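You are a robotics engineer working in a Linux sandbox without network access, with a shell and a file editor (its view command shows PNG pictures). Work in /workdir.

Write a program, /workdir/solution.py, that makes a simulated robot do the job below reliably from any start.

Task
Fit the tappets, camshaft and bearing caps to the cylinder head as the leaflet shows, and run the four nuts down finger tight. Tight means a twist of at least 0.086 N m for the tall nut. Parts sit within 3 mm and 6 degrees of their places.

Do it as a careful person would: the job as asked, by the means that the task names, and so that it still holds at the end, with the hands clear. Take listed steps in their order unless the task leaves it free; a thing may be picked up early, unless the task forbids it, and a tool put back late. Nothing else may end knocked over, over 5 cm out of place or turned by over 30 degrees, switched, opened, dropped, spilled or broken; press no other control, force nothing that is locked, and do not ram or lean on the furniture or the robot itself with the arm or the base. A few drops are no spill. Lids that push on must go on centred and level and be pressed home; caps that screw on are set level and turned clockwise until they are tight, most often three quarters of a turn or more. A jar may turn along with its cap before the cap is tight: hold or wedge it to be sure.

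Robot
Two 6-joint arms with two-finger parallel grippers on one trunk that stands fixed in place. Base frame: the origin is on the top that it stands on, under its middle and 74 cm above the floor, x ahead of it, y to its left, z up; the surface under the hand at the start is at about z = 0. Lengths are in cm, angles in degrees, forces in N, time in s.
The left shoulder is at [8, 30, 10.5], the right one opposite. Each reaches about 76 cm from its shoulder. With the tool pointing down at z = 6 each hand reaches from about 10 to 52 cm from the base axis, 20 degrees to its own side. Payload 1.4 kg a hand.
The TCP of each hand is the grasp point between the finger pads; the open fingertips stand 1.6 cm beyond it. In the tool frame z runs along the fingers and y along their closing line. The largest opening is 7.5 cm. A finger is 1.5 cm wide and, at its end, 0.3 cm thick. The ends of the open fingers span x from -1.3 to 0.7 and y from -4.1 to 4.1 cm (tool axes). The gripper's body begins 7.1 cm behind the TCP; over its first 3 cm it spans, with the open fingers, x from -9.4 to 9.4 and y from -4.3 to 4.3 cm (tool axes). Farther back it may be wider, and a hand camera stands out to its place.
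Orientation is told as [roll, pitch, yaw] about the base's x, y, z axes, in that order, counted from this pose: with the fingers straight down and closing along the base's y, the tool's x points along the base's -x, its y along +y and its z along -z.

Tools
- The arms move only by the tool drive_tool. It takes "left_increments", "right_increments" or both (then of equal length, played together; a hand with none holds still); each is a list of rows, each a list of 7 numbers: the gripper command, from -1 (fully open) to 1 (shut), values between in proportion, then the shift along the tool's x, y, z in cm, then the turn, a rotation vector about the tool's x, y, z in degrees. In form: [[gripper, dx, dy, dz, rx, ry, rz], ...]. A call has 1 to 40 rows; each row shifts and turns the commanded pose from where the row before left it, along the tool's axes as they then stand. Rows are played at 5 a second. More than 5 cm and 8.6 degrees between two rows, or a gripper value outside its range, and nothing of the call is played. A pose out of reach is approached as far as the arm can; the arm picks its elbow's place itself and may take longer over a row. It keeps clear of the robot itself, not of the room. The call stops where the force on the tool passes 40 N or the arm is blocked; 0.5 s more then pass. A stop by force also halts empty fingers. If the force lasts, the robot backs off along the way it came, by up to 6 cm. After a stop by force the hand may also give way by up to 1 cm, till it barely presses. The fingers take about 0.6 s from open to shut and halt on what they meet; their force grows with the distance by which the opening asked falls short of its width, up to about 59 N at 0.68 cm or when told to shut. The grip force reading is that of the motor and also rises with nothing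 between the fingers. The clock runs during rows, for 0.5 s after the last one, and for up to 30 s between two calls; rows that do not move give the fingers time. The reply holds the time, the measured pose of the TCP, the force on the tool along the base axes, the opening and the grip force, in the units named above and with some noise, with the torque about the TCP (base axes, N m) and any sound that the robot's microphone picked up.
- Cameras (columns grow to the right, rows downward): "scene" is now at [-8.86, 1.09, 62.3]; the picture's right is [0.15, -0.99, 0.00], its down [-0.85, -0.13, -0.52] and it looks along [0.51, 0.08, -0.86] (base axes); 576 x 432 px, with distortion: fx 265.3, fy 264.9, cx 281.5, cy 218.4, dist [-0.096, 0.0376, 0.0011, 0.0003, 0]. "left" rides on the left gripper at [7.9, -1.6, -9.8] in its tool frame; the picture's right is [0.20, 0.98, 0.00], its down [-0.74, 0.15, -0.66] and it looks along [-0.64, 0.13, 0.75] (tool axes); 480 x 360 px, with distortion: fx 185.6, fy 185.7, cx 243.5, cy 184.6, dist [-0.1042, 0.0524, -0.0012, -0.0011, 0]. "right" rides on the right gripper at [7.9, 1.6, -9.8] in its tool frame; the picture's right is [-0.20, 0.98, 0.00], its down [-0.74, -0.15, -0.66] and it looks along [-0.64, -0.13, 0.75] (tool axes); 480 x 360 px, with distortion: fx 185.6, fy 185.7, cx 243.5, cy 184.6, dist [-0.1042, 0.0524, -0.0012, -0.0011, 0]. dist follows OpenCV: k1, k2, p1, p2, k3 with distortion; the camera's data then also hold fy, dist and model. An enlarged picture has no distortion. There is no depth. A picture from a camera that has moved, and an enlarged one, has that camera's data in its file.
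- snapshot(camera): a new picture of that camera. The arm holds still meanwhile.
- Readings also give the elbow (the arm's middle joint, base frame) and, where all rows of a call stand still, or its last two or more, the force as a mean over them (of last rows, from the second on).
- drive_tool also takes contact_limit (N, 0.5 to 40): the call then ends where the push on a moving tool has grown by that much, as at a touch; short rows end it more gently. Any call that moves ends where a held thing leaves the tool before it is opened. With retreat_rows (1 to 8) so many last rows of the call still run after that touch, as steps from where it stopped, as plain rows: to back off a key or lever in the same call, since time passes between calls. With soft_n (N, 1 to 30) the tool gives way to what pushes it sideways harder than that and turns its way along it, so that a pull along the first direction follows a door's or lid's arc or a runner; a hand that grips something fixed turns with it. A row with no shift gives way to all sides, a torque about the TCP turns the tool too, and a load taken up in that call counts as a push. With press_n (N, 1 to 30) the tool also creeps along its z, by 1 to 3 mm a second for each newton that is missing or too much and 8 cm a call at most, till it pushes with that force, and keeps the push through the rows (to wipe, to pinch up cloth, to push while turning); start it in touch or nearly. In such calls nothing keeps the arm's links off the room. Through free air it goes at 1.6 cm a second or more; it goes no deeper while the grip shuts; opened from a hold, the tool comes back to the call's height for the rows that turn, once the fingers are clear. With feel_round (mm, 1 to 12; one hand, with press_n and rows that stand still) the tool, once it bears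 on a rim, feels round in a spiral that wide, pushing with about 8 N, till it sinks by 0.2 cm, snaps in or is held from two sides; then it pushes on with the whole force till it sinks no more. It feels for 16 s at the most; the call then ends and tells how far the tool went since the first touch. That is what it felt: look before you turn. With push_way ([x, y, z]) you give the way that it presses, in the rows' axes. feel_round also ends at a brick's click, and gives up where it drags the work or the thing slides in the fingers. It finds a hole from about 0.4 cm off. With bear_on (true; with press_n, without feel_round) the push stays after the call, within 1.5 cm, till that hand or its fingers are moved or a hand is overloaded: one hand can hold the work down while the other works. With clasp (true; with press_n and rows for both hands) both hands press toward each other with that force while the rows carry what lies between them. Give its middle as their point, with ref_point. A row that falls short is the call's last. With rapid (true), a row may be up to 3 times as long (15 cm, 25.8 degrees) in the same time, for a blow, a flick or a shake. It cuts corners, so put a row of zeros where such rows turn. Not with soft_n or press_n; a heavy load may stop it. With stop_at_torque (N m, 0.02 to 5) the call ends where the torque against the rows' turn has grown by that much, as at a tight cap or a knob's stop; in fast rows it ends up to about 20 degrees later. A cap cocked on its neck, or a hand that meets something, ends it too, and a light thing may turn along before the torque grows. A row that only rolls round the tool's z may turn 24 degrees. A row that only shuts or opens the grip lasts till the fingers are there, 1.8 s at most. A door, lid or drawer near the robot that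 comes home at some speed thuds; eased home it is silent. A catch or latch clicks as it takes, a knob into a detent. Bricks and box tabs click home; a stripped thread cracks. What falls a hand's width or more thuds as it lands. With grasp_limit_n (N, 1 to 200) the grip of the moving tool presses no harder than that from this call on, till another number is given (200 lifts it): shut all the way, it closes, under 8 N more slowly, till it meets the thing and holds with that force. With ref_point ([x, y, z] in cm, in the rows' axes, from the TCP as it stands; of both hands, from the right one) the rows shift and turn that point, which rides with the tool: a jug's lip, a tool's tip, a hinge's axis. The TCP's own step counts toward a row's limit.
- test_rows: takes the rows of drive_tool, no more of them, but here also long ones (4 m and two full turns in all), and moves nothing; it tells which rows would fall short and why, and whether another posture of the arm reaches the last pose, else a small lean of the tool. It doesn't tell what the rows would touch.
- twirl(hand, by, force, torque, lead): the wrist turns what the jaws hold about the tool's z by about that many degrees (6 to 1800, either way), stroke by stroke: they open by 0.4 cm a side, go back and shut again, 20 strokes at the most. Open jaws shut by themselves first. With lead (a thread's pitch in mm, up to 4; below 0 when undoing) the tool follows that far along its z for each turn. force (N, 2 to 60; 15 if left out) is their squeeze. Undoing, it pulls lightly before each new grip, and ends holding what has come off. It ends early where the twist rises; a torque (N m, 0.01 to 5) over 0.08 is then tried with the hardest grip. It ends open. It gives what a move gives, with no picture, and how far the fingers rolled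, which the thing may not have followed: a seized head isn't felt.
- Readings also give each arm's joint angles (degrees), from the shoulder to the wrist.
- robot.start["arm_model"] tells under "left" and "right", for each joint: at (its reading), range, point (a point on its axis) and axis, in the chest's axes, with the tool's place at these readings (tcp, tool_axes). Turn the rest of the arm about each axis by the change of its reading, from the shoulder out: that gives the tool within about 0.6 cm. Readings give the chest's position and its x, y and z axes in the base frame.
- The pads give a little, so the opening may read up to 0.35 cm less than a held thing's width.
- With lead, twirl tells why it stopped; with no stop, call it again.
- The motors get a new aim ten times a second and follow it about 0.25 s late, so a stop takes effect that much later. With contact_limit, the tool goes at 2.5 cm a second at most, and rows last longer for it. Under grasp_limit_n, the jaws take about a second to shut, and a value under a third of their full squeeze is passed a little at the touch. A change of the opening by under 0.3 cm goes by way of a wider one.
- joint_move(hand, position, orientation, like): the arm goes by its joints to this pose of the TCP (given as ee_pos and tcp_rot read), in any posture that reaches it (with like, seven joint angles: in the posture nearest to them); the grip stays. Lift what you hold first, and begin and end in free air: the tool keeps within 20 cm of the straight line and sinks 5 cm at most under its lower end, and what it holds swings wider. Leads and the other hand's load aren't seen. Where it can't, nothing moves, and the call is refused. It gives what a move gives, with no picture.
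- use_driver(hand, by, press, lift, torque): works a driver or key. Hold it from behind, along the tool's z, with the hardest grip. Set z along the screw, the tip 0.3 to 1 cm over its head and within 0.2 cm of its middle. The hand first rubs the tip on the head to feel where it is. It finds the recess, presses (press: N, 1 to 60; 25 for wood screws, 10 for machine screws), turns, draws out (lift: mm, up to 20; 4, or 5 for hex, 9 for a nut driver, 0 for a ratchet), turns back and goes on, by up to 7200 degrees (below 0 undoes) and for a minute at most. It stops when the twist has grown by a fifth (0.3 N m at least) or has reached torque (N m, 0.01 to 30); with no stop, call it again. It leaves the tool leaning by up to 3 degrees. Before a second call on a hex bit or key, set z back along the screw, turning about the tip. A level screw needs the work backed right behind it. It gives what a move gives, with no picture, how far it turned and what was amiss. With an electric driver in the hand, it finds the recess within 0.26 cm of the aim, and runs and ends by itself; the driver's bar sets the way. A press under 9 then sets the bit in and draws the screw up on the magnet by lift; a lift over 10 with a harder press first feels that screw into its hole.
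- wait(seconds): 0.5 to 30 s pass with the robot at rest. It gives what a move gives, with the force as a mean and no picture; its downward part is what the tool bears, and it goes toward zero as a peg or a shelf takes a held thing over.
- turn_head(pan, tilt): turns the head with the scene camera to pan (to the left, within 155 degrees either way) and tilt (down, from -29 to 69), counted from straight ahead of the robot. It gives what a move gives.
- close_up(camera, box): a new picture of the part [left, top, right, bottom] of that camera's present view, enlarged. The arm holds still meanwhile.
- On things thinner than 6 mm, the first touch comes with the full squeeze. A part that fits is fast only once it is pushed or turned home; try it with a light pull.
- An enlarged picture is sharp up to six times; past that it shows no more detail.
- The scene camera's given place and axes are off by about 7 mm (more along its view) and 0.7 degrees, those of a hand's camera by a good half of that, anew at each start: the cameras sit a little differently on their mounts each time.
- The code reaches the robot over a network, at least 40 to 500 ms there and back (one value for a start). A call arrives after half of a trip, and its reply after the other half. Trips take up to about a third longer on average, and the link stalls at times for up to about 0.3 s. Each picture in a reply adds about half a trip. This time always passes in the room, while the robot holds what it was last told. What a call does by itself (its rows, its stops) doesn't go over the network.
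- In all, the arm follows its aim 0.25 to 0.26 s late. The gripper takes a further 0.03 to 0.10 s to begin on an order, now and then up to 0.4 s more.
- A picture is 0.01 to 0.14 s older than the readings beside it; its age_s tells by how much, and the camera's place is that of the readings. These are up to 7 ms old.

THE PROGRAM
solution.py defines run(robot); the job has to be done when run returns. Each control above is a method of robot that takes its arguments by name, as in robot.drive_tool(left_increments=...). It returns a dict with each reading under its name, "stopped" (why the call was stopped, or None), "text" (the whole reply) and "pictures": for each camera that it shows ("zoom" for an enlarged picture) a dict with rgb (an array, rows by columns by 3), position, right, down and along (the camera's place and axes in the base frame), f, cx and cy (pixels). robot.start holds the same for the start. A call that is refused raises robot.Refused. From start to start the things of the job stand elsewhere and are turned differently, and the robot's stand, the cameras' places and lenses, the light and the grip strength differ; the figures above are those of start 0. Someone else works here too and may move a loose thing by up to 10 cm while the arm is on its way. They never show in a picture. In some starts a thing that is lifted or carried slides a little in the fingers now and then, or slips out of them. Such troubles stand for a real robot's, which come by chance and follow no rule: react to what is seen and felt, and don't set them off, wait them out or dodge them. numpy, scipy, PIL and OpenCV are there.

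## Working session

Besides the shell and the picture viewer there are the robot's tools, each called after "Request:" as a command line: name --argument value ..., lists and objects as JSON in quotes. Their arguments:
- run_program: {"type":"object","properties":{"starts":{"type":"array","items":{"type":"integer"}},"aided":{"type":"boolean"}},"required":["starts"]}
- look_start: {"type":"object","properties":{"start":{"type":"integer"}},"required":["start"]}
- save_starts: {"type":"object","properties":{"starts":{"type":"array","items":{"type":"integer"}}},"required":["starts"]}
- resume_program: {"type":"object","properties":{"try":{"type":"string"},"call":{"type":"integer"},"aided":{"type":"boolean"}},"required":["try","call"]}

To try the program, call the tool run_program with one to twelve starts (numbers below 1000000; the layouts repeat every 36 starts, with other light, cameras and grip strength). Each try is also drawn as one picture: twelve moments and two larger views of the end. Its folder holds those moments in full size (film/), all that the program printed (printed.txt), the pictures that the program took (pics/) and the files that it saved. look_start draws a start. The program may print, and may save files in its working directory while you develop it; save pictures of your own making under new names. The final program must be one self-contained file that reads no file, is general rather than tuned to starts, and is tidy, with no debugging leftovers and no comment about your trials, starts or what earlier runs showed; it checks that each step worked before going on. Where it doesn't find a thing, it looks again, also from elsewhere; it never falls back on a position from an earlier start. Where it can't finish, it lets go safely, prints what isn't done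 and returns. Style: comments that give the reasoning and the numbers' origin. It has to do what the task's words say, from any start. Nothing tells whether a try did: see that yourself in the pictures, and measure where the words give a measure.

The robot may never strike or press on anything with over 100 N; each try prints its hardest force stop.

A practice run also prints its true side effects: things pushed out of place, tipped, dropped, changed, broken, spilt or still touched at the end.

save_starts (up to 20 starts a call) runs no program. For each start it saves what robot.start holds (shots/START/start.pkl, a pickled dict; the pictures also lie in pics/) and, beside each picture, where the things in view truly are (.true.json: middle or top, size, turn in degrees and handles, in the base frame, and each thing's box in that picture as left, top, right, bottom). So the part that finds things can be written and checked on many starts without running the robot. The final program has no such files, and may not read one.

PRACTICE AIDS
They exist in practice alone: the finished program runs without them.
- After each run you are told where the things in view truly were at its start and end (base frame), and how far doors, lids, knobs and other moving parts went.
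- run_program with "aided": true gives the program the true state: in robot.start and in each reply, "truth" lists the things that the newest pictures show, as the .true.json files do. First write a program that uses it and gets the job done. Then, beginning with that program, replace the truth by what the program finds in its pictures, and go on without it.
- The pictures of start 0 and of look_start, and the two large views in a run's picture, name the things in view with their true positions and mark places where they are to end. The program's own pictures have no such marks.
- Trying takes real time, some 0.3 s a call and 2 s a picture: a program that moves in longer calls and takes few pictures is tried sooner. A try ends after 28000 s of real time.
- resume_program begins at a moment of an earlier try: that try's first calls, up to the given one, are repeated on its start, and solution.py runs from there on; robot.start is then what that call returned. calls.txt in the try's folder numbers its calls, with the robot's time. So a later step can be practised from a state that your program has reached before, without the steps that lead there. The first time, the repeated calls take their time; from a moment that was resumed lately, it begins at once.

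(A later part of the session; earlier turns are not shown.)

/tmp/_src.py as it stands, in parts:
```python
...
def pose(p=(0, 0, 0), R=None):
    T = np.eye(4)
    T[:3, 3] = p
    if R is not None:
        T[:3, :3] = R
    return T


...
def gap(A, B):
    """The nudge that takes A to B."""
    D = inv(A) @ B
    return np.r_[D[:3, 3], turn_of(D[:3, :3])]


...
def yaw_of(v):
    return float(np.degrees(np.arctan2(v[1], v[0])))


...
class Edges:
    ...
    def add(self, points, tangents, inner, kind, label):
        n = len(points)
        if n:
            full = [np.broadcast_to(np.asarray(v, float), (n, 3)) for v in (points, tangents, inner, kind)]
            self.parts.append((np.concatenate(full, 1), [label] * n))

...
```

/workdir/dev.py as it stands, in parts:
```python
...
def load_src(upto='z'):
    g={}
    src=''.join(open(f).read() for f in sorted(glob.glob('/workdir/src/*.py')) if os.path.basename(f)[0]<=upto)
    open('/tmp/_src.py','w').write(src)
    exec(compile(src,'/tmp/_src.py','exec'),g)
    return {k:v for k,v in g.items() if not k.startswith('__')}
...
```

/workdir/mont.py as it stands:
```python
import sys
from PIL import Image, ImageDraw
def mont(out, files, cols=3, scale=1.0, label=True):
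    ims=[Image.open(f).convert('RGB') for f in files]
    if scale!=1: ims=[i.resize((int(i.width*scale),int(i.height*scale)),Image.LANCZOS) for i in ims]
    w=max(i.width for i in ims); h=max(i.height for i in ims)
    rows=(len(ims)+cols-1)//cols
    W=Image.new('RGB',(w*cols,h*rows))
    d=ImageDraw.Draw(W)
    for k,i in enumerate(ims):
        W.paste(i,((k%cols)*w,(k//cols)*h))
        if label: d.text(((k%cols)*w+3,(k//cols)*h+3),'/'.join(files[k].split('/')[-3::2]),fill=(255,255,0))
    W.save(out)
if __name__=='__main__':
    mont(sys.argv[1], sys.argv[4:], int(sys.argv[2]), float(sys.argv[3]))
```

View /workdir/start0/pics/000_scene.png

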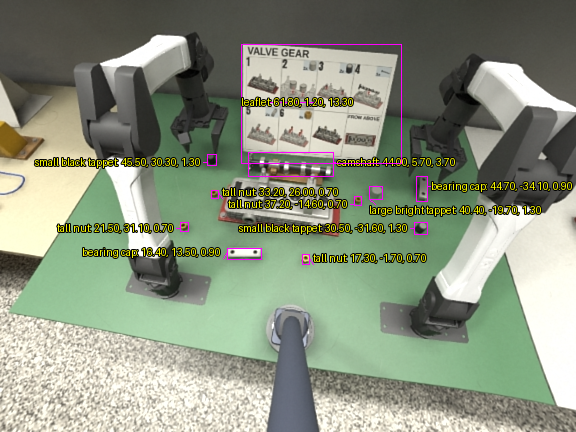

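```bash
cd /workdir && ls v start0/pics shots/0 shots/0/pics 2>/dev/null; cat shots/0/pics/000_scene.true.json 2>/dev/null | head -c 5000; cat parfit.py cal0.py; cat runs/006_start0/printed.txt | head -100
```

```text
shots/0:
pics
start.pkl

shots/0/pics:
000_left.json
000_left.png
000_left.true.json
000_right.json
000_right.png
000_right.true.json
000_scene.json
000_scene.png
000_scene.true.json

start0/pics:
000_left.json
000_left.png
000_right.json
000_right.png
000_scene.json
000_scene.png

v:
a.png
b.png
m0.png
m1.png
{"time_s": 0.0, "things": [{"name": "small black tappet", "centre": [30.5, -31.6, 1.3], "size": [2.4, 2.4, 2.6], "yaw": 115.0, "tilt": 0, "foot_top_z": [0.0, 2.6], "box": [414, 222, 427, 234]}, {"name": "large bright tappet", "centre": [40.4, -19.7, 1.3], "size": [2.9, 2.9, 2.6], "yaw": 8.0, "tilt": 0, "foot_top_z": [0.0, 2.6], "box": [369, 186, 382, 199]}, {"name": "small black tappet", "centre": [45.5, 30.3, 1.3], "size": [2.4, 2.4, 2.6], "yaw": -165.0, "tilt": 0, "foot_top_z": [0.0, 2.6], "box": [207, 154, 216, 165]}, {"name": "bearing cap", "centre": [16.4, 13.5, 0.9], "size": [2.2, 8.2, 1.8], "yaw": 9.0, "tilt": 0, "foot_top_z": [0.0, 1.8], "box": [227, 248, 261, 259]}, {"name": "bearing cap", "centre": [44.7, -34.1, 0.9], "size": [2.2, 8.2, 1.8], "yaw": -100.0, "tilt": 0, "foot_top_z": [0.0, 1.8], "box": [416, 176, 427, 201]}, {"name": "camshaft", "centre": [44.0, 5.7, 3.7], "size": [24.3, 5.5, 5.5], "yaw": -90.0, "tilt": 0, "foot_top_z": [0.9, 6.4], "box": [248, 152, 333, 176]}, {"name": "tall nut", "centre": [33.2, 26.0, 0.7], "size": [1.7, 2.0, 1.4], "yaw": 112.0, "tilt": 0, "foot_top_z": [0.0, 1.4], "box": [211, 190, 218, 198]}, {"name": "tall nut", "centre": [21.5, 31.1, 0.7], "size": [1.7, 2.0, 1.4], "yaw": -91.0, "tilt": 0, "foot_top_z":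 [0.0, 1.4], "box": [180, 222, 188, 231]}, {"name": "tall nut", "centre": [37.2, -14.6, 0.7], "size": [1.7, 2.0, 1.4], "yaw": -3.0, "tilt": 0, "foot_top_z": [0.0, 1.4], "box": [354, 196, 361, 205]}, {"name": "tall nut", "centre": [17.3, -1.7, 0.7], "size": [1.7, 2.0, 1.4], "yaw": 81.0, "tilt": 0, "foot_top_z": [0.0, 1.4], "box": [302, 254, 309, 264]}, {"name": "leaflet", "centre": [61.8, 1.2, 13.3], "size": [42.0, 19.3, 26.5], "yaw": -87.0, "tilt": 0, "foot_top_z": [0.0, 26.5], "box": [241, 44, 401, 163]}]}from dev import *
G=load_src('b'); globals().update(G)
def refine(cls,D,free,obs,reaches=(8,5,3,2.5,2.5),verbose=True,posew=None):
    """obs: list of [view,T,screens]; refines D[free] and each T"""
    D=dict(D); nf=len(free)
    for reach in reaches:
        m=cls(D); A=np.zeros((nf,nf)); b=np.zeros(nf); keep=[]; stats={}
        ms=[cls({**D,k:D[k]+1e-5}) for k in free]
        for o in obs:
            v,T,scr=o[:3]; eye=inv(T)[:3,3]
            P0=m.edges(eye).arrays()[0]
            s=Sampled(v,m,T,scr)
            if len(s.points)<8: keep.append(None); continue
            idx=[int(np.argmin(np.abs(P0-p).sum(1))) for p in s.points]
            Jp=np.zeros((len(idx),nf))
            for j,mm in enumerate(ms):
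                P1=mm.edges(eye).arrays()[0]
                if len(P1)!=len(P0): continue
                Jp[:,j]=(((P1-P0)[idx]/1e-5)*s.jacobian[:,:3]).sum(1)
            off,found=find_edges(v,s,reach)
            w=found**2/(1+(off/(0.35*reach))**2)**2
            J=s.jacobian; Hh=J.T@(w[:,None]*J)+(o[3] if len(o)>3 else prior_of(1,3)); B=J.T@(w[:,None]*Jp); g=J.T@(w*off)
            Hi=np.linalg.inv(Hh)
            A+=Jp.T@(w[:,None]*Jp)-B.T@Hi@B; b+=Jp.T@(w*off)-B.T@Hi@g
            keep.append((Hi,B,g))
            for l,f_,o_ in zip(s.labels,found,off): stats.setdefault(l,[]).append((f_,o_))
        d=np.linalg.solve(A+np.eye(nf)/0.3**2,b)
        for k,x in zip(free,d): D[k]+=x
        for o,kk in zip(obs,keep):
            if kk: o[1]=nudge(o[1],kk[0]@(kk[2]-kk[1]@d))
    if verbose:
        sd=np.sqrt(np.diag(np.linalg.inv(A+np.eye(nf)/0.3**2)))
        print(', '.join(f'{k}={D[k]:.3f}({s:.3f})' for k,s in zip(free,sd)))
        for l,a in stats.items():
            a=np.array(a); ok=a[:,0]>0.3
            print(f'  {l:14s} n={len(a)} found={ok.mean():.2f} str={a[:,0].mean():.2f} med={np.median(a[ok,1]) if ok.any() else 0:.2f} mad={np.median(np.abs(a[ok,1])) if ok.any() else 0:.2f}')
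    return D
from parfit import *
from headfit import Head, D, views
from explib import Kin, JI, rpy
from scipy.optimize import least_squares
L=pickle.load(open('runs/004_start0/log.pkl','rb'))
D2,Ts=pickle.load(open('/tmp/D2.pkl','rb'))
V=[x for x in views(L) if x[0]!='scene']
H=flat_pose(30.95,5.3,-0.08,0)
for hand in ('right','left'):
    k=Kin(L[0][2],hand); data=[]
    for (cam,v,last,i),T in zip(V,Ts):
        if cam!=hand: continue
        q=np.array(last[hand+'_joint angles'])[JI]
        tool=pose(last[hand+'_ee_pos'],rpy(*last[hand+'_tcp_rot']))
        M=inv(tool)@v.read
        C=H@inv(T)
        tt=C@inv(M); g=gap(tool,tt)
        print(hand,q,'tool err(tool axes)',g[:3],np.degrees(g[3:]),' base',tt[:3,3]-tool[:3,3],np.degrees(turn_of(tt[:3,:3]@tool[:3,:3].T)), 'F',last[hand+'_contact_force'])
        data.append((q,v.read,M,T))
    print(np.mean([d[2] for d in data],0).round(4).tolist())
    def model(x,q,read,M):
        a=pose(*k.fk(q)); b=pose(*k.fk(q+x[:6]))
        return b@inv(a)@nudge(read,np.r_[x[6:9],np.radians(x[9:12])])
    def res(x,raw=False):
        r=[];HH=flat_pose(30.95+x[12],5.3+x[13],-0.08,x[14])
        for q,read,M,T in data:
            g=gap(model(x,q,read,M)@inv(M),HH@inv(T)@inv(M)); r.append(np.r_[g[:3],np.degrees(g[3:])])
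        if raw: return np.array(r)
        return np.r_[(np.array(r)/[.05,.05,.05,.2,.2,.2]).ravel(),x[:6]/3,x[6:9]/0.25,x[9:12]/0.3,x[12:15]/[0.1,0.1,0.3]]
    s=least_squares(res,np.zeros(15)); print('dq',s.x[:6],'mount',s.x[6:12],'head',s.x[12:]); print(res(s.x,True))
A
-1 cmd-q [ 0.26 -0.77  0.23 -0.19  0.40 -0.37] moved [ 0.11  0.11 -0.22  0.30  0.02  0.01]
-1 cmd-q [ 0.18 -0.79  0.06 -0.16  0.23 -0.38] moved [ 0.04 -0.10  0.08 -0.09  0.09 -0.06]
-1 cmd-q [ 0.32 -0.94  0.08 -0.33  0.26 -0.27] moved [-0.20  0.03 -0.12  0.11 -0.10 -0.20]
-1 cmd-q [ 0.26 -1.01 -0.06 -0.30  0.20 -0.16] moved [ 0.01 -0.05  0.04 -0.09 -0.01 -0.19]
-1 cmd-q [ 0.06 -0.89 -0.21 -0.32 -0.05 -0.29] moved [ 0.15 -0.24  0.05 -0.03  0.18  0.05]
-1 cmd-q [ 0.14 -0.75 -0.35 -0.13  0.02 -0.14] moved [-0.13 -0.27  0.04 -0.26 -0.15 -0.23]
-1 cmd-q [ 0.03 -0.81 -0.24 -0.25 -0.13 -0.18] moved [ 0.06 -0.06 -0.21  0.06  0.08 -0.04]
-1 cmd-q [-0.03 -0.79 -0.28  0.00 -0.15 -0.28] moved [ 0.01 -0.13 -0.05 -0.31 -0.05  0.01]
-1 cmd-q [-0.02 -0.82 -0.42 -0.02 -0.21 -0.29] moved [-0.07 -0.10  0.04 -0.04 -0.01 -0.07]
-1 cmd-q [-0.16 -0.65 -0.39  0.01 -0.33 -0.36] moved [ 0.09 -0.29 -0.13 -0.09  0.05 -0.01]
-1 cmd-q [-0.09 -0.77 -0.44 -0.11 -0.30 -0.32] moved [-0.11  0.00 -0.05  0.06 -0.10 -0.11]
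-1 cmd-q [-0.11 -0.91 -0.45 -0.14 -0.36 -0.37] moved [-0.03  0.02 -0.09 -0.03 -0.01 -0.03]
-1 cmd-q [-0.19 -0.63 -0.51 -0.13 -0.48 -0.38] moved [ 0.03 -0.40 -0.04 -0.07  0.05 -0.07]
-1 cmd-q [-0.10 -0.75 -0.38 -0.22 -0.53 -0.43] moved [-0.13 -0.00 -0.23  0.03 -0.02 -0.03]
-1 cmd-q [-0.15 -0.76 -0.34 -0.27 -0.15 -0.11] moved [-0.00 -0.11 -0.13 -0.01 -0.45 -0.40]
-1 cmd-q [-0.23 -0.72 -0.43 -0.21 -0.29 -0.22] moved [ 0.03 -0.17 -0.02 -0.12  0.07  0.03]
-1 cmd-q [-0.23 -0.84 -0.47 -0.32 -0.35 -0.25] moved [-0.05  0.01 -0.06  0.05 -0.00 -0.05]
-1 cmd-q [-0.12 -0.49 -0.62 -0.12 -0.15 -0.27] moved [-0.17 -0.47  0.05 -0.25 -0.28 -0.06]
-1 cmd-q [-0.15 -0.61 -0.60 -0.21 -0.21 -0.34] moved [-0.01 -0.00 -0.12  0.02 -0.01 -0.01]
-1 cmd-q [-0.19 -0.61 -0.50 -0.18 -0.33 -0.41] moved [-0.01 -0.12 -0.20 -0.09  0.06 -0.01]
-1 cmd-q [-0.05 -0.43 -0.59 -0.06 -0.32 -0.10] moved [-0.19 -0.31 -0.01 -0.18 -0.09 -0.38]
-1 cmd-q [-0.04 -0.48 -0.74 -0.04 -0.37 -0.12] moved [-0.07 -0.07  0.05 -0.08 -0.02 -0.07]
1 cmd-q [ 0.04 -0.40 -0.49  0.01 -0.29 -0.02] moved [-0.02  0.04 -0.15  0.01 -0.01 -0.02]
1 cmd-q [ 0.05 -0.26 -0.44  0.10 -0.22  0.02] moved [ 0.04 -0.02  0.05 -0.03  0.00  0.04]
1 cmd-q [ 0.13 -0.19 -0.28  0.15 -0.15  0.14] moved [-0.03  0.05 -0.06  0.01 -0.00 -0.03]
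1 cmd-q [ 0.06 -0.10 -0.20 -0.04 -0.11  0.20] moved [ 0.12  0.03  0.02  0.25  0.04  0.02]
1 cmd-q [ 0.11  0.10 -0.16  0.10 -0.03  0.27] moved [ 0.01 -0.08  0.06 -0.08 -0.01  0.01]
1 cmd-q [ 0.14  0.14 -0.00  0.08  0.03  0.34] moved [ 0.02  0.07 -0.06  0.08  0.01  0.02]
1 cmd-q [ 0.09  0.31  0.05 -0.06  0.15  0.12] moved [ 0.10 -0.04  0.05  0.20 -0.05  0.30]
1 cmd-q [ 0.18  0.35  0.20 -0.17  0.19  0.15] moved [-0.04  0.08 -0.05  0.17  0.03  0.05]
1 cmd-q [ 0.27  0.45  0.33 -0.12  0.27  0.26] moved [-0.04  0.02 -0.02  0.00 -0.00 -0.04]
1 cmd-q [ 0.20  0.61  0.18  0.05  0.32  0.32] moved [ 0.12 -0.05  0.25 -0.10  0.01  0.02]
1 cmd-q [ 0.17  0.70  0.27  0.09  0.08  0.32] moved [ 0.08  0.04  0.01  0.02  0.31  0.08]
1 cmd-q [ 0.41  0.71 -0.11  0.21  0.30  0.49] moved [-0.19  0.11  0.47 -0.06 -0.15 -0.09]
1 cmd-q [ 0.23  0.81 -0.28  0.38  0.24  0.45] moved [ 0.23  0.02  0.27 -0.11  0.13  0.12]
1 cmd-q [ 0.34  0.69 -0.19  0.29  0.35  0.19] moved [-0.06  0.24  0.01  0.15 -0.04  0.34]
1 cmd-q [ 0.31  0.34 -0.06  0.21  0.16  0.29] moved [ 0.08  0.47 -0.03  0.14  0.26 -0.02]
1 cmd-q [ 0.30  0.46  0.03  0.27  0.23  0.41] moved [ 0.06 -0.01  0.01 -0.00 -0.00 -0.04]
1 cmd-q [ 0.27  0.62  0.12  0.40  0.31  0.42] moved [ 0.07 -0.04  0.01 -0.07 -0.01  0.07]
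1 cmd-q [ 0.32  0.47  0.13  0.23  0.32  0.50] moved [-0.00  0.27  0.09  0.23  0.06 -0.00]
1 cmd-q [ 0.21  0.57  0.29  0.24  0.39  0.52] moved [ 0.16  0.01 -0.06  0.05  0.00  0.06]
1 cmd-q [ 0.30  0.44  0.40  0.05  0.50  0.34] moved [-0.04  0.26 -0.01  0.26 -0.04  0.26]
1 cmd-q [ 0.33  0.60  0.36  0.21  0.57  0.40] moved [ 0.02 -0.04  0.14 -0.10  0.00  0.02]
1 cmd-q [ 0.23  0.39  0.39 -0.01  0.37  0.23] moved [ 0.15  0.33  0.07  0.27  0.27  0.25]
1 cmd-q [ 0.24  0.53  0.37  0.15  0.44  0.27] moved [ 0.04 -0.02  0.12 -0.10  0.00  0.04]
1 cmd-q [ 0.13  0.66  0.37  0.21  0.30  0.39] moved [ 0.16 -0.01  0.10 -0.00  0.21 -0.04]
1 cmd-q [ 0.21  0.38  0.57  0.16  0.44  0.50] moved [-0.03  0.40 -0.10  0.11 -0.06 -0.03]
1 cmd-q [ 0.19  0.46  0.56  0.19  0.49  0.11] moved [ 0.07  0.05  0.11  0.04  0.02  0.47]
1 cmd-q [ 0.27  0.55  0.32  0.31  0.53  0.22] moved [-0.03  0.02  0.34 -0.07  0.02 -0.03]
1 cmd-q [ 0.20  0.45  0.35  0.28  0.47  0.28] moved [ 0.12  0.23  0.07  0.10  0.13  0.02]
1 cmd-q [ 0.25  0.57  0.35  0.33  0.43  0.36] moved [-0.00 -0.01  0.09  0.00  0.11 -0.00]
1 cmd-q [ 0.29  0.54  0.45  0.24  0.58  0.43] moved [ 0.00  0.15  0.01  0.15 -0.07  0.00]
-1 cmd-q [ 0.22  0.36  0.38  0.11  0.50  0.33] moved [ 0.03  0.06 -0.03  0.07  0.01  0.03]
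-1 cmd-q [ 0.10  0.27  0.24  0.18  0.24  0.18] moved [ 0.07 -0.03  0.03 -0.13  0.19  0.06]
-1 cmd-q [ 0.09  0.16  0.11  0.03  0.26  0.14] moved [-0.04 -0.01  0.03  0.09 -0.09 -0.04]
-1 cmd-q [ 0.15 -0.00  0.09 -0.06  0.19  0.07] moved [-0.11  0.04 -0.08  0.03  0.00 -0.01]
-1 cmd-q [ 0.05 -0.09 -0.04 -0.02  0.03 -0.06] moved [ 0.05 -0.04  0.03 -0.10  0.09  0.05]
-1 cmd-q [ 0.10 -0.25 -0.08 -0.20  0.05 -0.04] moved [-0.10  0.04 -0.06  0.12 -0.09 -0.10]
-1 cmd-q [ 0.14 -0.35 -0.19 -0.18 -0.01 -0.13] moved [-0.09 -0.02  0.01 -0.09 -0.01  0.01]
-1 cmd-q [-0.04 -0.46 -0.19 -0.14 -0.07 -0.14] moved [ 0.13 -0.01 -0.09 -0.10 -0.02 -0.07]
-1 cmd-q [ 0.03 -0.52 -0.31 -0.15 -0.13 -0.30] moved [-0.12 -0.06  0.01 -0.05 -0.01  0.08]
-1 cmd-q [ 0.00 -0.67 -0.36 -0.23 -0.10 -0.36] moved [-0.02  0.04 -0.04  0.02 -0.10 -0.02]
-1 cmd-q [-0.07 -0.73 -0.41 -0.21 -0.15 -0.16] moved [ 0.02 -0.06 -0.05 -0.08 -0.01 -0.28]
-1 cmd-q [-0.17 -0.89 -0.12 -0.31 -0.30 -0.29] moved [ 0.06  0.03 -0.39  0.05  0.07  0.06]
-1 cmd-q [-0.14 -1.02 -0.18 -0.40 -0.37 -0.39] moved [-0.09  0.01 -0.04  0.02 -0.00  0.01]
-1 cmd-q [-0.19 -0.79 -0.27 -0.42 -0.40 -0.27] moved [-0.00 -0.35 -0.01 -0.04 -0.04 -0.20]
-1 cmd-q [ 0.08 -0.87 -0.39 -0.34 -0.05 -0.13] moved [-0.32 -0.04  0.02 -0.14 -0.42 -0.22]
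-1 cmd-q [ 0.03 -0.84 -0.36 -0.27 -0.19 -0.21] moved [-0.00 -0.15 -0.14 -0.12  0.06 -0.00]
-1 cmd-q [-0.04 -0.88 -0.24 -0.33 -0.33 -0.31] moved [ 0.03 -0.09 -0.22 -0.01  0.07  0.03]
-1 cmd-q [-0.08 -0.98 -0.12 -0.42 -0.38 -0.28] moved [-0.01 -0.02 -0.21  0.03 -0.02 -0.11]
-1 cmd-q [-0.06 -0.56 -0.26 -0.20 -0.27 -0.19] moved [-0.08 -0.54  0.03 -0.28 -0.18 -0.18]
-1 cmd-q [-0.06 -0.59 -0.33 -0.19 -0.21 -0.23] moved [-0.04 -0.09 -0.03 -0.07 -0.12 -0.04]
-1 cmd-q [-0.16 -0.81 -0.27 -0.41 -0.30 -0.35] moved [ 0.04  0.11 -0.16  0.15  0.01  0.04]
-1 cmd-q [-0.31 -0.54 -0.31 -0.30 -0.51 -0.54] moved [ 0.11 -0.40 -0.06 -0.16  0.15  0.11]
-1 cmd-q [-0.24 -0.54 -0.48 -0.22 -0.46 -0.50] moved [-0.12 -0.12  0.07 -0.14 -0.12 -0.12]
-1 cmd-q [-0.24 -0.65 -0.26 -0.23 -0.47 -0.23] moved [-0.05 -0.01 -0.33 -0.05 -0.06 -0.35]
-1 cmd-q [-0.33 -0.74 -0.37 -0.19 -0.63 -0.35] moved [ 0.04 -0.02  0.02 -0.10  0.09  0.04]
-1 cmd-q [-0.14 -0.66 -0.41 -0.26 -0.26 -0.29] moved [-0.24 -0.20 -0.06  0.01 -0.44 -0.14]
B dither
Traceback (most recent call last):
  File "solution.py", line 125, in run
    play([qt+amp*(-1)**j*(1-j/n) for j in range(n)]+[qt]); print('cmd-q',qt-qm(),k.fk(qm())[0]-k.fk(qt)[0],b.dt)
    ~~~~^^^^^^^^^^^^^^^^^^^^^^^^^^^^^^^^^^^^^^^^^^^^^^^^^
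  File "solution.py", line 112, in play
    return b.call('drive_tool',right_increments=rows,**kw)
           ~~~~~~^^^^^^^^^^^^^^^^^^^^^^^^^^^^^^^^^^^^^^^^^
  File "solution.py", line 47, in call
    r=getattr(s.robot,name)(**kw)
Refused: row 1 steps farther than a row can; nothing moved
```

```bash
cd /workdir && python3 -c "
import pickle,json,numpy as np
np.set_printoptions(precision=3,suppress=True,linewidth=200)
for s in (0,7):
    st=pickle.load(open(f'shots/{s}/start.pkl','rb'))
    for k,v in st['arm_model']['right'].items(): print(k,v)
    print({k:v for k,v in st['pictures']['right'].items() if k!='rgb'})
    print(st['right_joint angles'],st['right_ee_pos'],st['right_tcp_rot'],st['right_elbow'],st['chest position'])
for s in range(20):
    t=json.load(open(f'shots/{s}/pics/000_scene.true.json'))['things']
    print(s,[(x['name'][:4],x['centre'],x['yaw'],x['tilt']) for x in t if x['name'] in('camshaft','leaflet')],sorted({x['foot_top_z'][0] for x in t}), {x['name'] for x in t}-{'camshaft','leaflet','tall nut','bearing cap','small black tappet','large bright tappet'})
"; python3 mont.py v/a.png 4 0.75 $(for s in 1 3 4 5 7 8 10 11 12 16 17 19; do echo shots/$s/pics/000_scene.png; done)
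```

```text
at [0.47, 26.19, 0.0, 73.91, 81.68, 89.47, -0.5]
range [[-148.0, 173.0], [-88.0, 118.0], [0.0, 0.0], [2.0, 175.0], [-88.0, 88.0], [2.0, 178.0], [-118.0, 118.0]]
point [[6.0, -30.0, -4.09], [8.0, -29.98, 0.0], [8.0, -29.98, 0.0], [19.65, -29.89, 23.69], [44.82, -29.68, 25.3], [48.54, -29.65, 17.78], [44.48, -29.65, 14.38]]
axis [[0.0, 0.0, 1.0], [-0.0081, 1.0, 0.0], [0.0, 0.0, 0.0], [-0.0081, 1.0, 0.0], [-0.0081, 1.0, 0.0], [-0.9995, -0.0081, 0.0311], [-0.0311, 0.0091, -0.9995]]
slides [False, False, False, False, False, False, False]
tcp [39.68, -29.61, 1.42]
tool_axes [[-0.9994, -0.0168, 0.031], [-0.0165, 0.9998, 0.0096], [-0.0311, 0.0091, -0.9995]]
{'position': array([ 32.08, -28.19,  21.92]), 'right': array([0.187, 0.982, 0.005]), 'down': array([ 0.761, -0.148,  0.632]), 'along': array([ 0.622, -0.115, -0.775]), 'f': 185.6, 'cx': 243.5, 'cy': 184.6, 'fy': 185.7, 'dist': array([-0.104,  0.052, -0.001, -0.001,  0.   ]), 'model': 'radial', 'age_s': 0.109}
[0.5, 26.2, 0.0, 73.9, 81.7, 89.5, -0.5] [39.69, -29.62, 11.93] [0.5, 1.8, 1.0] [19.7, -29.91, 34.21] [0.0, -0.0, 10.52]
at [0.52, 25.43, 0.0, 73.86, 81.34, 89.52, 0.65]
range [[-148.0, 173.0], [-88.0, 118.0], [0.0, 0.0], [2.0, 175.0], [-88.0, 88.0], [2.0, 178.0], [-118.0, 118.0]]
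point [[6.0, -30.0, -4.09], [8.0, -29.98, 0.0], [8.0, -29.98, 0.0], [19.33, -29.88, 23.85], [44.48, -29.65, 25.81], [48.35, -29.62, 18.37], [44.36, -29.62, 14.88]]
axis [[0.0, 0.0, 1.0], [-0.009, 1.0, 0.0], [0.0, 0.0, 0.0], [-0.009, 1.0, 0.0], [-0.009, 1.0, 0.0], [-0.9999, -0.009, 0.011], [-0.011, 0.0082, -0.9999]]
slides [False, False, False, False, False, False, False]
tcp [39.82, -29.51, 1.83]
tool_axes [[-0.9999, 0.0022, 0.0111], [0.0023, 1.0, 0.0082], [-0.011, 0.0082, -0.9999]]
{'position': array([ 32.08, -27.9 ,  22.17]), 'right': array([0.206, 0.979, 0.005]), 'down': array([ 0.745, -0.16 ,  0.648]), 'along': array([ 0.635, -0.13 , -0.762]), 'f': 185.6, 'cx': 243.5, 'cy': 184.6, 'fy': 185.7, 'dist': array([-0.104,  0.052, -0.001, -0.001,  0.   ]), 'model': 'radial', 'age_s': 0.02}
[0.5, 25.4, 0.0, 73.9, 81.3, 89.5, 0.6] [39.82, -29.48, 12.33] [0.5, 0.6, -0.1] [19.3, -29.89, 34.28] [0.0, 0.01, 10.5]
0 [('cams', [44.0, 5.7, 3.7], -90.0, 0), ('leaf', [61.8, 1.2, 13.3], -87.0, 0)] [0.0, 0.9] set()
1 [('cams', [44.0, 0.7, 3.7], -90.0, 0), ('leaf', [63.3, 4.2, 13.3], -93.0, 0)] [0.0, 0.9] set()
2 [('cams', [44.0, -4.3, 3.7], -90.0, 0), ('leaf', [65.4, -0.1, 13.3], -86.0, 0)] [0.0, 0.9] set()
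3 [('cams', [37.4, 2.9, 2.3], 100.0, 30), ('leaf', [64.8, -3.9, 13.3], -84.0, 0)] [-2.4, 0.0] set()
4 [('cams', [44.0, -4.3, 3.7], -90.0, 0), ('leaf', [62.8, -8.9, 13.3], -83.0, 0)] [0.0, 0.9] set()
5 [('cams', [41.9, 12.4, 2.1], -27.0, 76), ('leaf', [64.5, -4.1, 13.3], -90.0, 0)] [-2.0, 0.0] set()
6 [('cams', [44.0, 10.7, 3.7], -90.0, 0), ('leaf', [65.1, 19.7, 13.3], -89.0, 0)] [0.0, 0.9] set()
7 [('cams', [44.0, -4.3, 3.7], -90.0, 0), ('leaf', [65.5, -14.8, 13.3], -86.0, 0)] [0.0, 0.9] set()
8 [('cams', [44.0, -4.3, 3.7], -90.0, 0), ('leaf', [64.3, -3.1, 13.3], -89.0, 0)] [0.0, 0.9] set()
9 [('cams', [39.0, 0.7, 3.7], -90.0, 0), ('leaf', [60.1, -6.7, 13.3], -93.0, 0)] [0.0, 0.9] set()
10 [('cams', [38.9, 12.3, 2.2], 92.0, 25), ('leaf', [63.6, -6.0, 13.3], -88.0, 0)] [-2.3, 0.0] set()
11 [('cams', [43.6, 16.0, 2.0], 95.0, 10), ('leaf', [61.9, 3.0, 13.3], -89.0, 0)] [-1.8, 0.0] set()
12 [('cams', [49.9, 7.5, 2.0], -91.0, 10), ('leaf', [65.3, 4.6, 13.3], -94.0, 0)] [-1.8, 0.0] set()
13 [('cams', [44.0, 5.7, 3.7], -90.0, 0), ('leaf', [64.6, 6.3, 13.3], -92.0, 0)] [0.0, 0.9] set()
14 [('cams', [34.0, -14.3, 3.7], -90.0, 0), ('leaf', [55.9, -15.4, 13.3], -93.0, 0)] [0.0, 0.9] set()
15 [('cams', [44.0, -14.3, 3.7], -90.0, 0), ('leaf', [66.0, -15.8, 13.3], -93.0, 0)] [0.0, 0.9] set()
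16 [('cams', [44.4, 13.1, 2.0], 100.0, 45), ('leaf', [59.7, 4.7, 13.3], -87.0, 0)] [-2.6, 0.0] set()
17 [('cams', [17.8, -22.4, 2.0], 123.0, 10), ('leaf', [61.7, -2.0, 13.3], -44.0, 0)] [-1.8, 0.0] set()
18 [('cams', [44.0, -4.3, 3.7], -90.0, 0), ('leaf', [62.5, 1.4, 13.3], -93.0, 0)] [0.0, 0.9] set()
19 [('cams', [35.2, -16.6, 2.3], -86.0, 17), ('leaf', [59.3, -13.4, 13.3], -88.0, 0)] [-2.1, 0.0] set()
```

View /workdir/v/a.png

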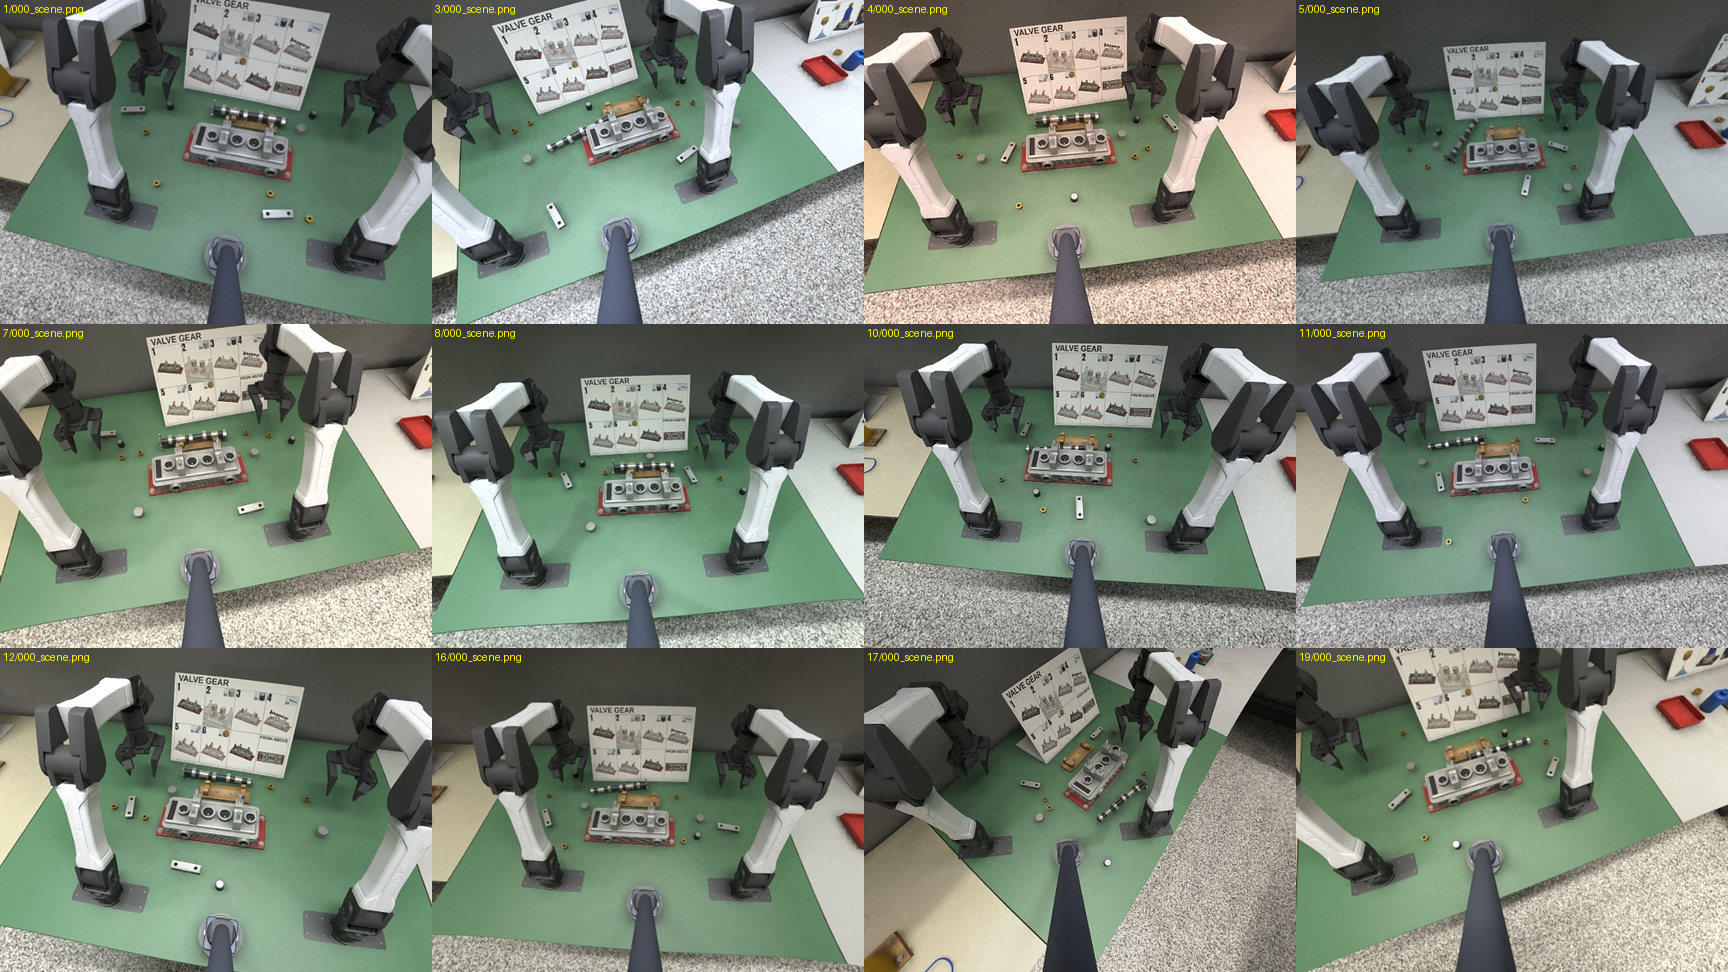

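```bash
cd /workdir && cat > src/d_chain.py <<'EOF'


# ---------------------------------------------------------------- kinematics

TOOL_DOWN = np.diag([-1.0, 1.0, -1.0])
REAL_JOINTS = [0, 1, 3, 4, 5, 6]  # the third of the seven readings has no axis


def spin(axis, degrees):
    """Rotation matrices about axis 0, 1 or 2 for an array of angles."""
    a = np.radians(degrees)
    R = np.zeros(np.shape(a) + (3, 3))
    i, j = (axis + 1) % 3, (axis + 2) % 3
    R[..., axis, axis] = 1
    R[..., i, i] = R[..., j, j] = np.cos(a)
    R[..., j, i] = np.sin(a)
    R[..., i, j] = -np.sin(a)
    return R


def poses(p, R):
    T = np.zeros(np.broadcast_shapes(p.shape[:-1], R.shape[:-2]) + (4, 4))
    T[..., :3, :3], T[..., :3, 3], T[..., 3, 3] = R, p, 1
    return T


class Chain:
    """One arm: a turntable, three hinges in one upright plane, a sideways hinge and a roll.

    The lengths come from the robot's own arm model. All methods take arrays of postures or poses.
    """

    def __init__(self, start, side):
        model = start["arm_model"][side]
        at, points = (np.array(model[key], float)[REAL_JOINTS] for key in ("at", "point"))
        points += start["chest position"]
        self.limits = np.array(model["range"], float)[REAL_JOINTS]
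        self.base = np.r_[points[0, :2], 0]
        shoulder, elbow, wrist, side_hinge = (points[1:5] - self.base) @ spin(2, at[0])
        self.shoulder = shoulder * [1, 0, 1]
        self.upper, self.fore = np.linalg.norm(elbow - shoulder), np.linalg.norm(wrist - elbow)
        self.bend = at[1] + at[2] - yaw_of((wrist - elbow)[[2, 0]])
        self.neck = (side_hinge - wrist) @ spin(1, at[1:4].sum())[:, 2]
        self.reach = np.zeros(3)
        bare = self.tool(at)
        self.reach = (np.add(model["tcp"], start["chest position"]) - bare[:3, 3]) @ bare[:3, :3]

    def frame(self, q):
        """Shoulder, elbow, wrist hinge and wrist centre, and the tool's axes."""
        q = np.asarray(q, float)
        table = spin(2, q[..., 0])
        upper = q[..., 1]
        neck = upper + q[..., 2] + q[..., 3]
        joints = [self.base + table @ self.shoulder]
        for length, tilt in ((self.upper, upper), (self.fore, upper + q[..., 2] - self.bend), (self.neck, neck)):
            joints.append(joints[-1] + length * (table @ spin(1, tilt))[..., 2])
        R = table @ spin(1, neck - 180) @ TOOL_DOWN @ spin(0, q[..., 4] - 90) @ spin(2, q[..., 5])
        return np.stack(joints, -2), R

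    def tool(self, q):
        joints, R = self.frame(q)
        return poses(joints[..., 3, :] + R @ self.reach, R)

    def solve(self, T):
        """The elbow-up posture for tool poses; not a number where the arm is too short."""
        R = T[..., :3, :3]
        centre = T[..., :3, 3] - R @ self.reach - self.base
        table = np.degrees(np.arctan2(centre[..., 1], centre[..., 0]))
        R = spin(2, -table) @ R
        neck = np.degrees(np.arctan2(R[..., 0, 2], R[..., 2, 2])) % 360
        R = TOOL_DOWN @ spin(1, 180 - neck) @ R
        sideways = 90 + np.degrees(np.arctan2(-R[..., 1, 2], R[..., 2, 2]))
        roll = np.degrees(np.arctan2(-R[..., 0, 1], R[..., 0, 0]))
        out = np.hypot(centre[..., 0], centre[..., 1]) - self.shoulder[0] - self.neck * np.sin(np.radians(neck))
        up = centre[..., 2] - self.shoulder[2] - self.neck * np.cos(np.radians(neck))
        with np.errstate(invalid="ignore"):
            knee = np.arccos((out ** 2 + up ** 2 - self.upper ** 2 - self.fore ** 2) / (2 * self.upper * self.fore))
        upper = np.degrees(np.arctan2(out, up)
                           - np.arctan2(self.fore * np.sin(knee), self.upper + self.fore * np.cos(knee)))
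        elbow = np.degrees(knee) + self.bend
        return np.stack([table, upper, elbow, neck - upper - elbow, sideways, roll], -1)

    def room(self, q):
        """Degrees left to the nearest joint limit."""
        return np.nan_to_num(np.minimum(q - self.limits[:, 0], self.limits[:, 1] - q).min(-1), nan=-99)

    def jacobian(self, q):
        """Shift (cm) and turn (rad) of the tool in base axes for a radian of each joint, 6 x 6."""
        joints, R = self.frame(q)
        hinge = spin(2, q[0])[:, 1]
        axes = np.array([Z, hinge, hinge, hinge, (R @ spin(2, -q[5]))[:, 0], R[:, 2]])
        points = np.array([self.base, *joints, joints[3]])
        return np.r_[np.cross(axes, joints[3] + R @ self.reach - points).T, axes.T]


def read_pose(reply, side):
    R = Rotation.from_euler("xyz", reply[side + "_tcp_rot"], degrees=True).as_matrix() @ TOOL_DOWN
    return pose(reply[side + "_ee_pos"], R)
EOF
cat > t0.py <<'EOF'
from dev import *
G=load_src('d'); globals().update(G)
L=pickle.load(open('runs/004_start0/log.pkl','rb'))
for side in ('left','right'):
    c=Chain(L[0][2],side); print(c.base,c.shoulder,c.upper,c.fore,c.bend,c.neck,c.reach)
    E=[]
    for n,kw,r in L:
        if 'time_s' not in r: continue
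        q=np.array(r[side+'_joint angles'])[REAL_JOINTS]; T=read_pose(r,side)
        E.append(np.r_[c.solve(T)-q,gap(c.tool(q),T)[:3]]); assert np.allclose(c.tool(c.solve(T)),T,atol=1e-6)
    E=np.array(E); print(E.mean(0),E.std(0))
for s in range(0,20,4):
    c=Chain(pickle.load(open(f'shots/{s}/start.pkl','rb')),'right'); print(c.base,c.shoulder,c.upper,c.fore,c.bend,c.neck,c.reach)
L=pickle.load(open('runs/006_start0/log.pkl','rb'))
c=Chain(L[0][2],'right')
for n,kw,r in L[2:30]:
    print(r['right_ee_pos'],r['right_tcp_rot'],r['right_joint angles'],r['left_ee_pos'],r['left_tcp_rot'],r['left_joint angles'],r['left_contact_force'],r['left_moment'])
EOF
python3 t0.py
```

```text
[ 6. 30.  0.] [ 2.   -0.   10.52] 26.40178213681796 25.226055973932983 13.756757114211084 7.400152688038896 [ 4.4  -0.96 16.62]
[-35.8   -0.18   0.35  -0.14   1.14  -9.52   7.45 -12.63  -5.24] [47.1   0.91  1.4   0.49  1.42 54.18 19.5  23.79  7.89]
[  6. -30.   0.] [ 2.    0.   10.52] 26.39974810485888 25.222313533853313 13.759813557167902 7.400817439724318 [ 4.4  -0.   16.63]
[-0.01 -0.03  0.08 -0.06 -0.01 -0.01  0.   -0.    0.02] [0.04 0.05 0.06 0.04 0.03 0.03 0.02 0.02 0.02]
[  6. -30.   0.] [ 2.    0.   10.52] 26.39974810485888 25.222313533853313 13.759813557167902 7.400817439724318 [ 4.4  -0.   16.63]
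[  6.01 -29.99   0.  ] [ 2.    0.   10.49] 26.408580045129273 25.217410652166475 13.762682254802868 7.398355931391178 [ 4.4   0.01 16.64]
[  6.   -30.01   0.  ] [ 2.   0.  10.5] 26.399577648136724 25.225982636955887 13.775847436599136 7.39603592359835 [ 4.4   0.   16.63]
[  5.99 -29.99   0.  ] [ 2.    0.   10.51] 26.404198529779315 25.224246272188196 13.747818345314101 7.402885653351388 [ 4.4  -0.   16.62]
[  6.   -30.01   0.  ] [ 2.   0.  10.5] 26.399308703070236 25.22679726005661 13.778487194626365 7.40869116946076 [ 4.4  -0.01 16.63]
[28.08, -11.93, 12.83] [0.5, 0.4, 44.4] [39.7, 12.8, 0.0, 89.6, 77.9, 89.5, -4.7] [39.71, 29.49, 11.3] [-0.4, 0.9, 0.0] [0.6, 25.3, 0.0, 76.5, 79.1, 89.6, 0.6] [0.5, -0.2, -0.2] [0.01, -0.03, 0.02]
[28.09, -11.94, 12.84] [0.4, 0.3, 44.5] [39.7, 12.8, 0.0, 89.6, 78.0, 89.6, -4.7] [39.71, 29.49, 11.3] [-0.4, 0.9, 0.0] [0.6, 25.3, 0.0, 76.5, 79.1, 89.6, 0.6] [-0.4, 0.8, -0.1] [0.0, -0.04, -0.02]
[28.15, -12.0, 12.88] [0.5, 0.3, 44.5] [39.6, 12.7, 0.0, 89.6, 77.9, 89.6, -4.9] [39.71, 29.49, 11.3] [-0.4, 0.9, 0.0] [0.6, 25.3, 0.0, 76.5, 79.1, 89.6, 0.6] [-0.2, 0.4, -0.2] [0.0, 0.01, -0.02]
[28.17, -11.99, 12.88] [0.5, 0.2, 44.7] [39.6, 12.7, 0.0, 89.6, 77.9, 89.6, -5.1] [39.71, 29.49, 11.3] [-0.4, 0.9, 0.0] [0.6, 25.3, 0.0, 76.5, 79.1, 89.6, 0.6] [-0.8, -0.5, -0.2] [0.0, -0.01, 0.0]
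[28.14, -11.98, 12.97] [0.3, 0.0, 44.8] [39.8, 12.5, 0.0, 89.6, 77.9, 89.7, -5.0] [39.71, 29.49, 11.3] [-0.4, 0.9, 0.0] [0.6, 25.3, 0.0, 76.5, 79.1, 89.6, 0.6] [-0.2, -0.2, -0.6] [0.01, 0.0, 0.01]
[28.23, -11.96, 13.06] [0.4, -0.5, 44.9] [39.6, 12.2, 0.0, 89.6, 77.7, 89.6, -5.3] [39.71, 29.49, 11.3] [-0.4, 0.9, 0.0] [0.6, 25.3, 0.0, 76.5, 79.1, 89.6, 0.6] [0.6, 0.1, -0.3] [-0.03, 0.03, 0.02]
[28.27, -11.92, 13.17] [0.3, -0.7, 45.0] [39.7, 12.3, 0.0, 89.3, 77.8, 89.6, -5.3] [39.71, 29.49, 11.3] [-0.4, 0.9, 0.0] [0.6, 25.3, 0.0, 76.5, 79.1, 89.6, 0.6] [-0.4, 0.8, 0.5] [0.01, 0.03, -0.01]
[28.37, -11.81, 13.23] [0.3, -1.2, 45.0] [39.7, 12.0, 0.0, 89.4, 77.4, 89.6, -5.4] [39.71, 29.49, 11.3] [-0.4, 0.9, 0.0] [0.6, 25.3, 0.0, 76.5, 79.1, 89.6, 0.6] [-0.2, -0.2, -0.2] [0.0, -0.01, 0.0]
[28.39, -11.84, 13.26] [0.3, -1.3, 45.0] [39.6, 12.0, 0.0, 89.3, 77.4, 89.6, -5.4] [39.71, 29.49, 11.3] [-0.4, 0.9, 0.0] [0.6, 25.3, 0.0, 76.5, 79.1, 89.6, 0.6] [-0.5, -0.1, 0.6] [-0.03, 0.0, 0.03]
[28.43, -11.77, 13.44] [0.2, -1.8, 45.1] [39.6, 11.7, 0.0, 89.3, 77.3, 89.6, -5.4] [39.71, 29.49, 11.3] [-0.4, 0.9, 0.0] [0.6, 25.3, 0.0, 76.5, 79.1, 89.6, 0.6] [0.0, -0.2, 0.1] [-0.01, 0.02, -0.03]
[28.45, -11.8, 13.46] [0.3, -1.8, 45.1] [39.5, 11.7, 0.0, 89.2, 77.3, 89.5, -5.6] [39.71, 29.49, 11.3] [-0.4, 0.9, 0.0] [0.6, 25.3, 0.0, 76.5, 79.1, 89.6, 0.6] [0.4, -0.6, -0.3] [-0.01, 0.05, 0.01]
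[28.5, -11.78, 13.48] [0.3, -1.9, 45.1] [39.6, 11.7, 0.0, 89.1, 77.3, 89.5, -5.6] [39.71, 29.49, 11.3] [-0.4, 0.9, 0.0] [0.6, 25.3, 0.0, 76.5, 79.1, 89.6, 0.6] [-0.3, 0.9, 0.2] [0.0, 0.03, 0.0]
[28.52, -11.77, 13.68] [0.2, -2.4, 45.2] [39.6, 11.3, 0.0, 89.1, 77.2, 89.6, -5.6] [39.71, 29.49, 11.3] [-0.4, 0.9, 0.0] [0.6, 25.3, 0.0, 76.5, 79.1, 89.6, 0.6] [1.0, -0.3, -0.3] [-0.02, 0.01, -0.02]
[28.62, -11.77, 13.77] [0.2, -2.6, 45.1] [39.5, 11.3, 0.0, 88.8, 77.3, 89.5, -5.6] [39.71, 29.49, 11.3] [-0.4, 0.9, 0.0] [0.6, 25.3, 0.0, 76.5, 79.1, 89.6, 0.6] [0.2, 0.7, -0.3] [0.02, 0.0, -0.01]
[28.6, -11.66, 13.87] [0.6, -2.9, 45.5] [39.4, 11.2, 0.0, 88.7, 77.3, 89.1, -6.1] [39.71, 29.49, 11.3] [-0.4, 0.9, 0.0] [0.6, 25.3, 0.0, 76.5, 79.1, 89.6, 0.6] [-0.2, 0.2, -0.9] [-0.01, 0.0, 0.02]
[28.64, -11.63, 13.95] [0.5, -3.2, 45.5] [39.5, 11.0, 0.0, 88.7, 77.1, 89.1, -6.0] [39.71, 29.49, 11.3] [-0.4, 0.9, 0.0] [0.6, 25.3, 0.0, 76.5, 79.1, 89.6, 0.6] [-0.3, 1.3, 0.2] [0.01, -0.02, -0.02]
[28.66, -11.65, 13.97] [0.5, -3.2, 45.5] [39.4, 11.0, 0.0, 88.7, 77.1, 89.1, -6.0] [39.71, 29.49, 11.3] [-0.4, 0.9, 0.0] [0.6, 25.3, 0.0, 76.5, 79.1, 89.6, 0.6] [-0.3, 0.1, -0.5] [0.01, 0.02, -0.03]
[28.71, -11.62, 14.16] [0.7, -3.9, 45.4] [39.2, 10.6, 0.0, 88.7, 77.0, 88.9, -6.2] [39.71, 29.48, 11.3] [-0.4, 0.9, 0.0] [0.6, 25.3, 0.0, 76.5, 79.1, 89.6, 0.6] [0.3, 0.4, -0.3] [0.03, 0.02, -0.02]
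[28.74, -11.6, 14.21] [0.7, -4.0, 45.4] [39.2, 10.6, 0.0, 88.6, 77.0, 88.9, -6.2] [39.71, 29.49, 11.3] [-0.4, 0.9, 0.0] [0.6, 25.3, 0.0, 76.5, 79.1, 89.6, 0.6] [0.0, 0.1, -0.2] [0.01, -0.02, 0.02]
[28.84, -11.55, 14.34] [0.6, -4.4, 45.4] [39.2, 10.4, 0.0, 88.4, 76.8, 88.9, -6.1] [39.71, 29.49, 11.3] [-0.4, 0.9, 0.0] [0.6, 25.3, 0.0, 76.5, 79.1, 89.6, 0.6] [-0.3, 0.1, -0.8] [-0.03, 0.01, 0.03]
[28.95, -11.59, 14.48] [0.6, -4.9, 45.6] [39.0, 10.1, 0.0, 88.4, 76.7, 88.8, -6.6] [39.71, 29.49, 11.3] [-0.4, 0.9, 0.0] [0.6, 25.3, 0.0, 76.5, 79.1, 89.6, 0.6] [-0.9, -0.7, -0.3] [0.0, -0.01, -0.02]
[28.98, -11.61, 14.49] [0.6, -5.0, 45.6] [39.0, 10.1, 0.0, 88.4, 76.6, 88.8, -6.6] [39.71, 29.49, 11.3] [-0.4, 0.9, 0.0] [0.6, 25.3, 0.0, 76.5, 79.1, 89.6, 0.6] [0.0, -0.2, -0.2] [-0.01, 0.02, 0.0]
[29.03, -11.58, 14.53] [0.6, -5.1, 45.6] [39.0, 10.1, 0.0, 88.4, 76.5, 88.8, -6.6] [39.71, 29.49, 11.3] [-0.4, 0.9, 0.0] [0.6, 25.3, 0.0, 76.5, 79.1, 89.6, 0.6] [-0.5, 0.3, -1.1] [0.01, 0.0, -0.02]
[29.01, -11.57, 14.52] [0.6, -5.1, 45.6] [39.0, 10.1, 0.0, 88.3, 76.6, 88.8, -6.6] [39.71, 29.49, 11.3] [-0.4, 0.9, 0.0] [0.6, 25.3, 0.0, 76.5, 79.1, 89.6, 0.6] [0.3, 0.3, 0.6] [0.04, 0.01, -0.02]
[29.04, -11.57, 14.52] [0.6, -5.1, 45.6] [39.0, 10.1, 0.0, 88.4, 76.5, 88.8, -6.6] [39.71, 29.49, 11.3] [-0.4, 0.9, 0.0] [0.6, 25.3, 0.0, 76.5, 79.1, 89.6, 0.6] [0.7, -0.2, 0.1] [0.01, 0.01, -0.02]
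[28.92, -11.6, 14.51] [0.6, -4.8, 45.7] [39.1, 10.1, 0.0, 88.3, 76.8, 88.8, -6.6] [39.71, 29.49, 11.3] [-0.4, 0.9, 0.0] [0.6, 25.3, 0.0, 76.5, 79.1, 89.6, 0.6] [0.0, -0.6, 0.0] [-0.03, 0.0, 0.0]
[28.92, -11.59, 14.52] [0.6, -4.9, 45.7] [39.1, 10.1, 0.0, 88.3, 76.8, 88.8, -6.6] [39.71, 29.49, 11.3] [-0.4, 0.9, 0.0] [0.6, 25.3, 0.0, 76.5, 79.1, 89.6, 0.6] [-0.5, 1.1, -0.1] [0.0, 0.0, 0.0]
[28.91, -11.59, 14.51] [0.6, -4.8, 45.7] [39.1, 10.1, 0.0, 88.3, 76.8, 88.8, -6.6] [39.71, 29.49, 11.3] [-0.4, 0.9, 0.0] [0.6, 25.3, 0.0, 76.5, 79.1, 89.6, 0.6] [0.4, -0.7, -1.2] [-0.01, -0.03, 0.0]
```

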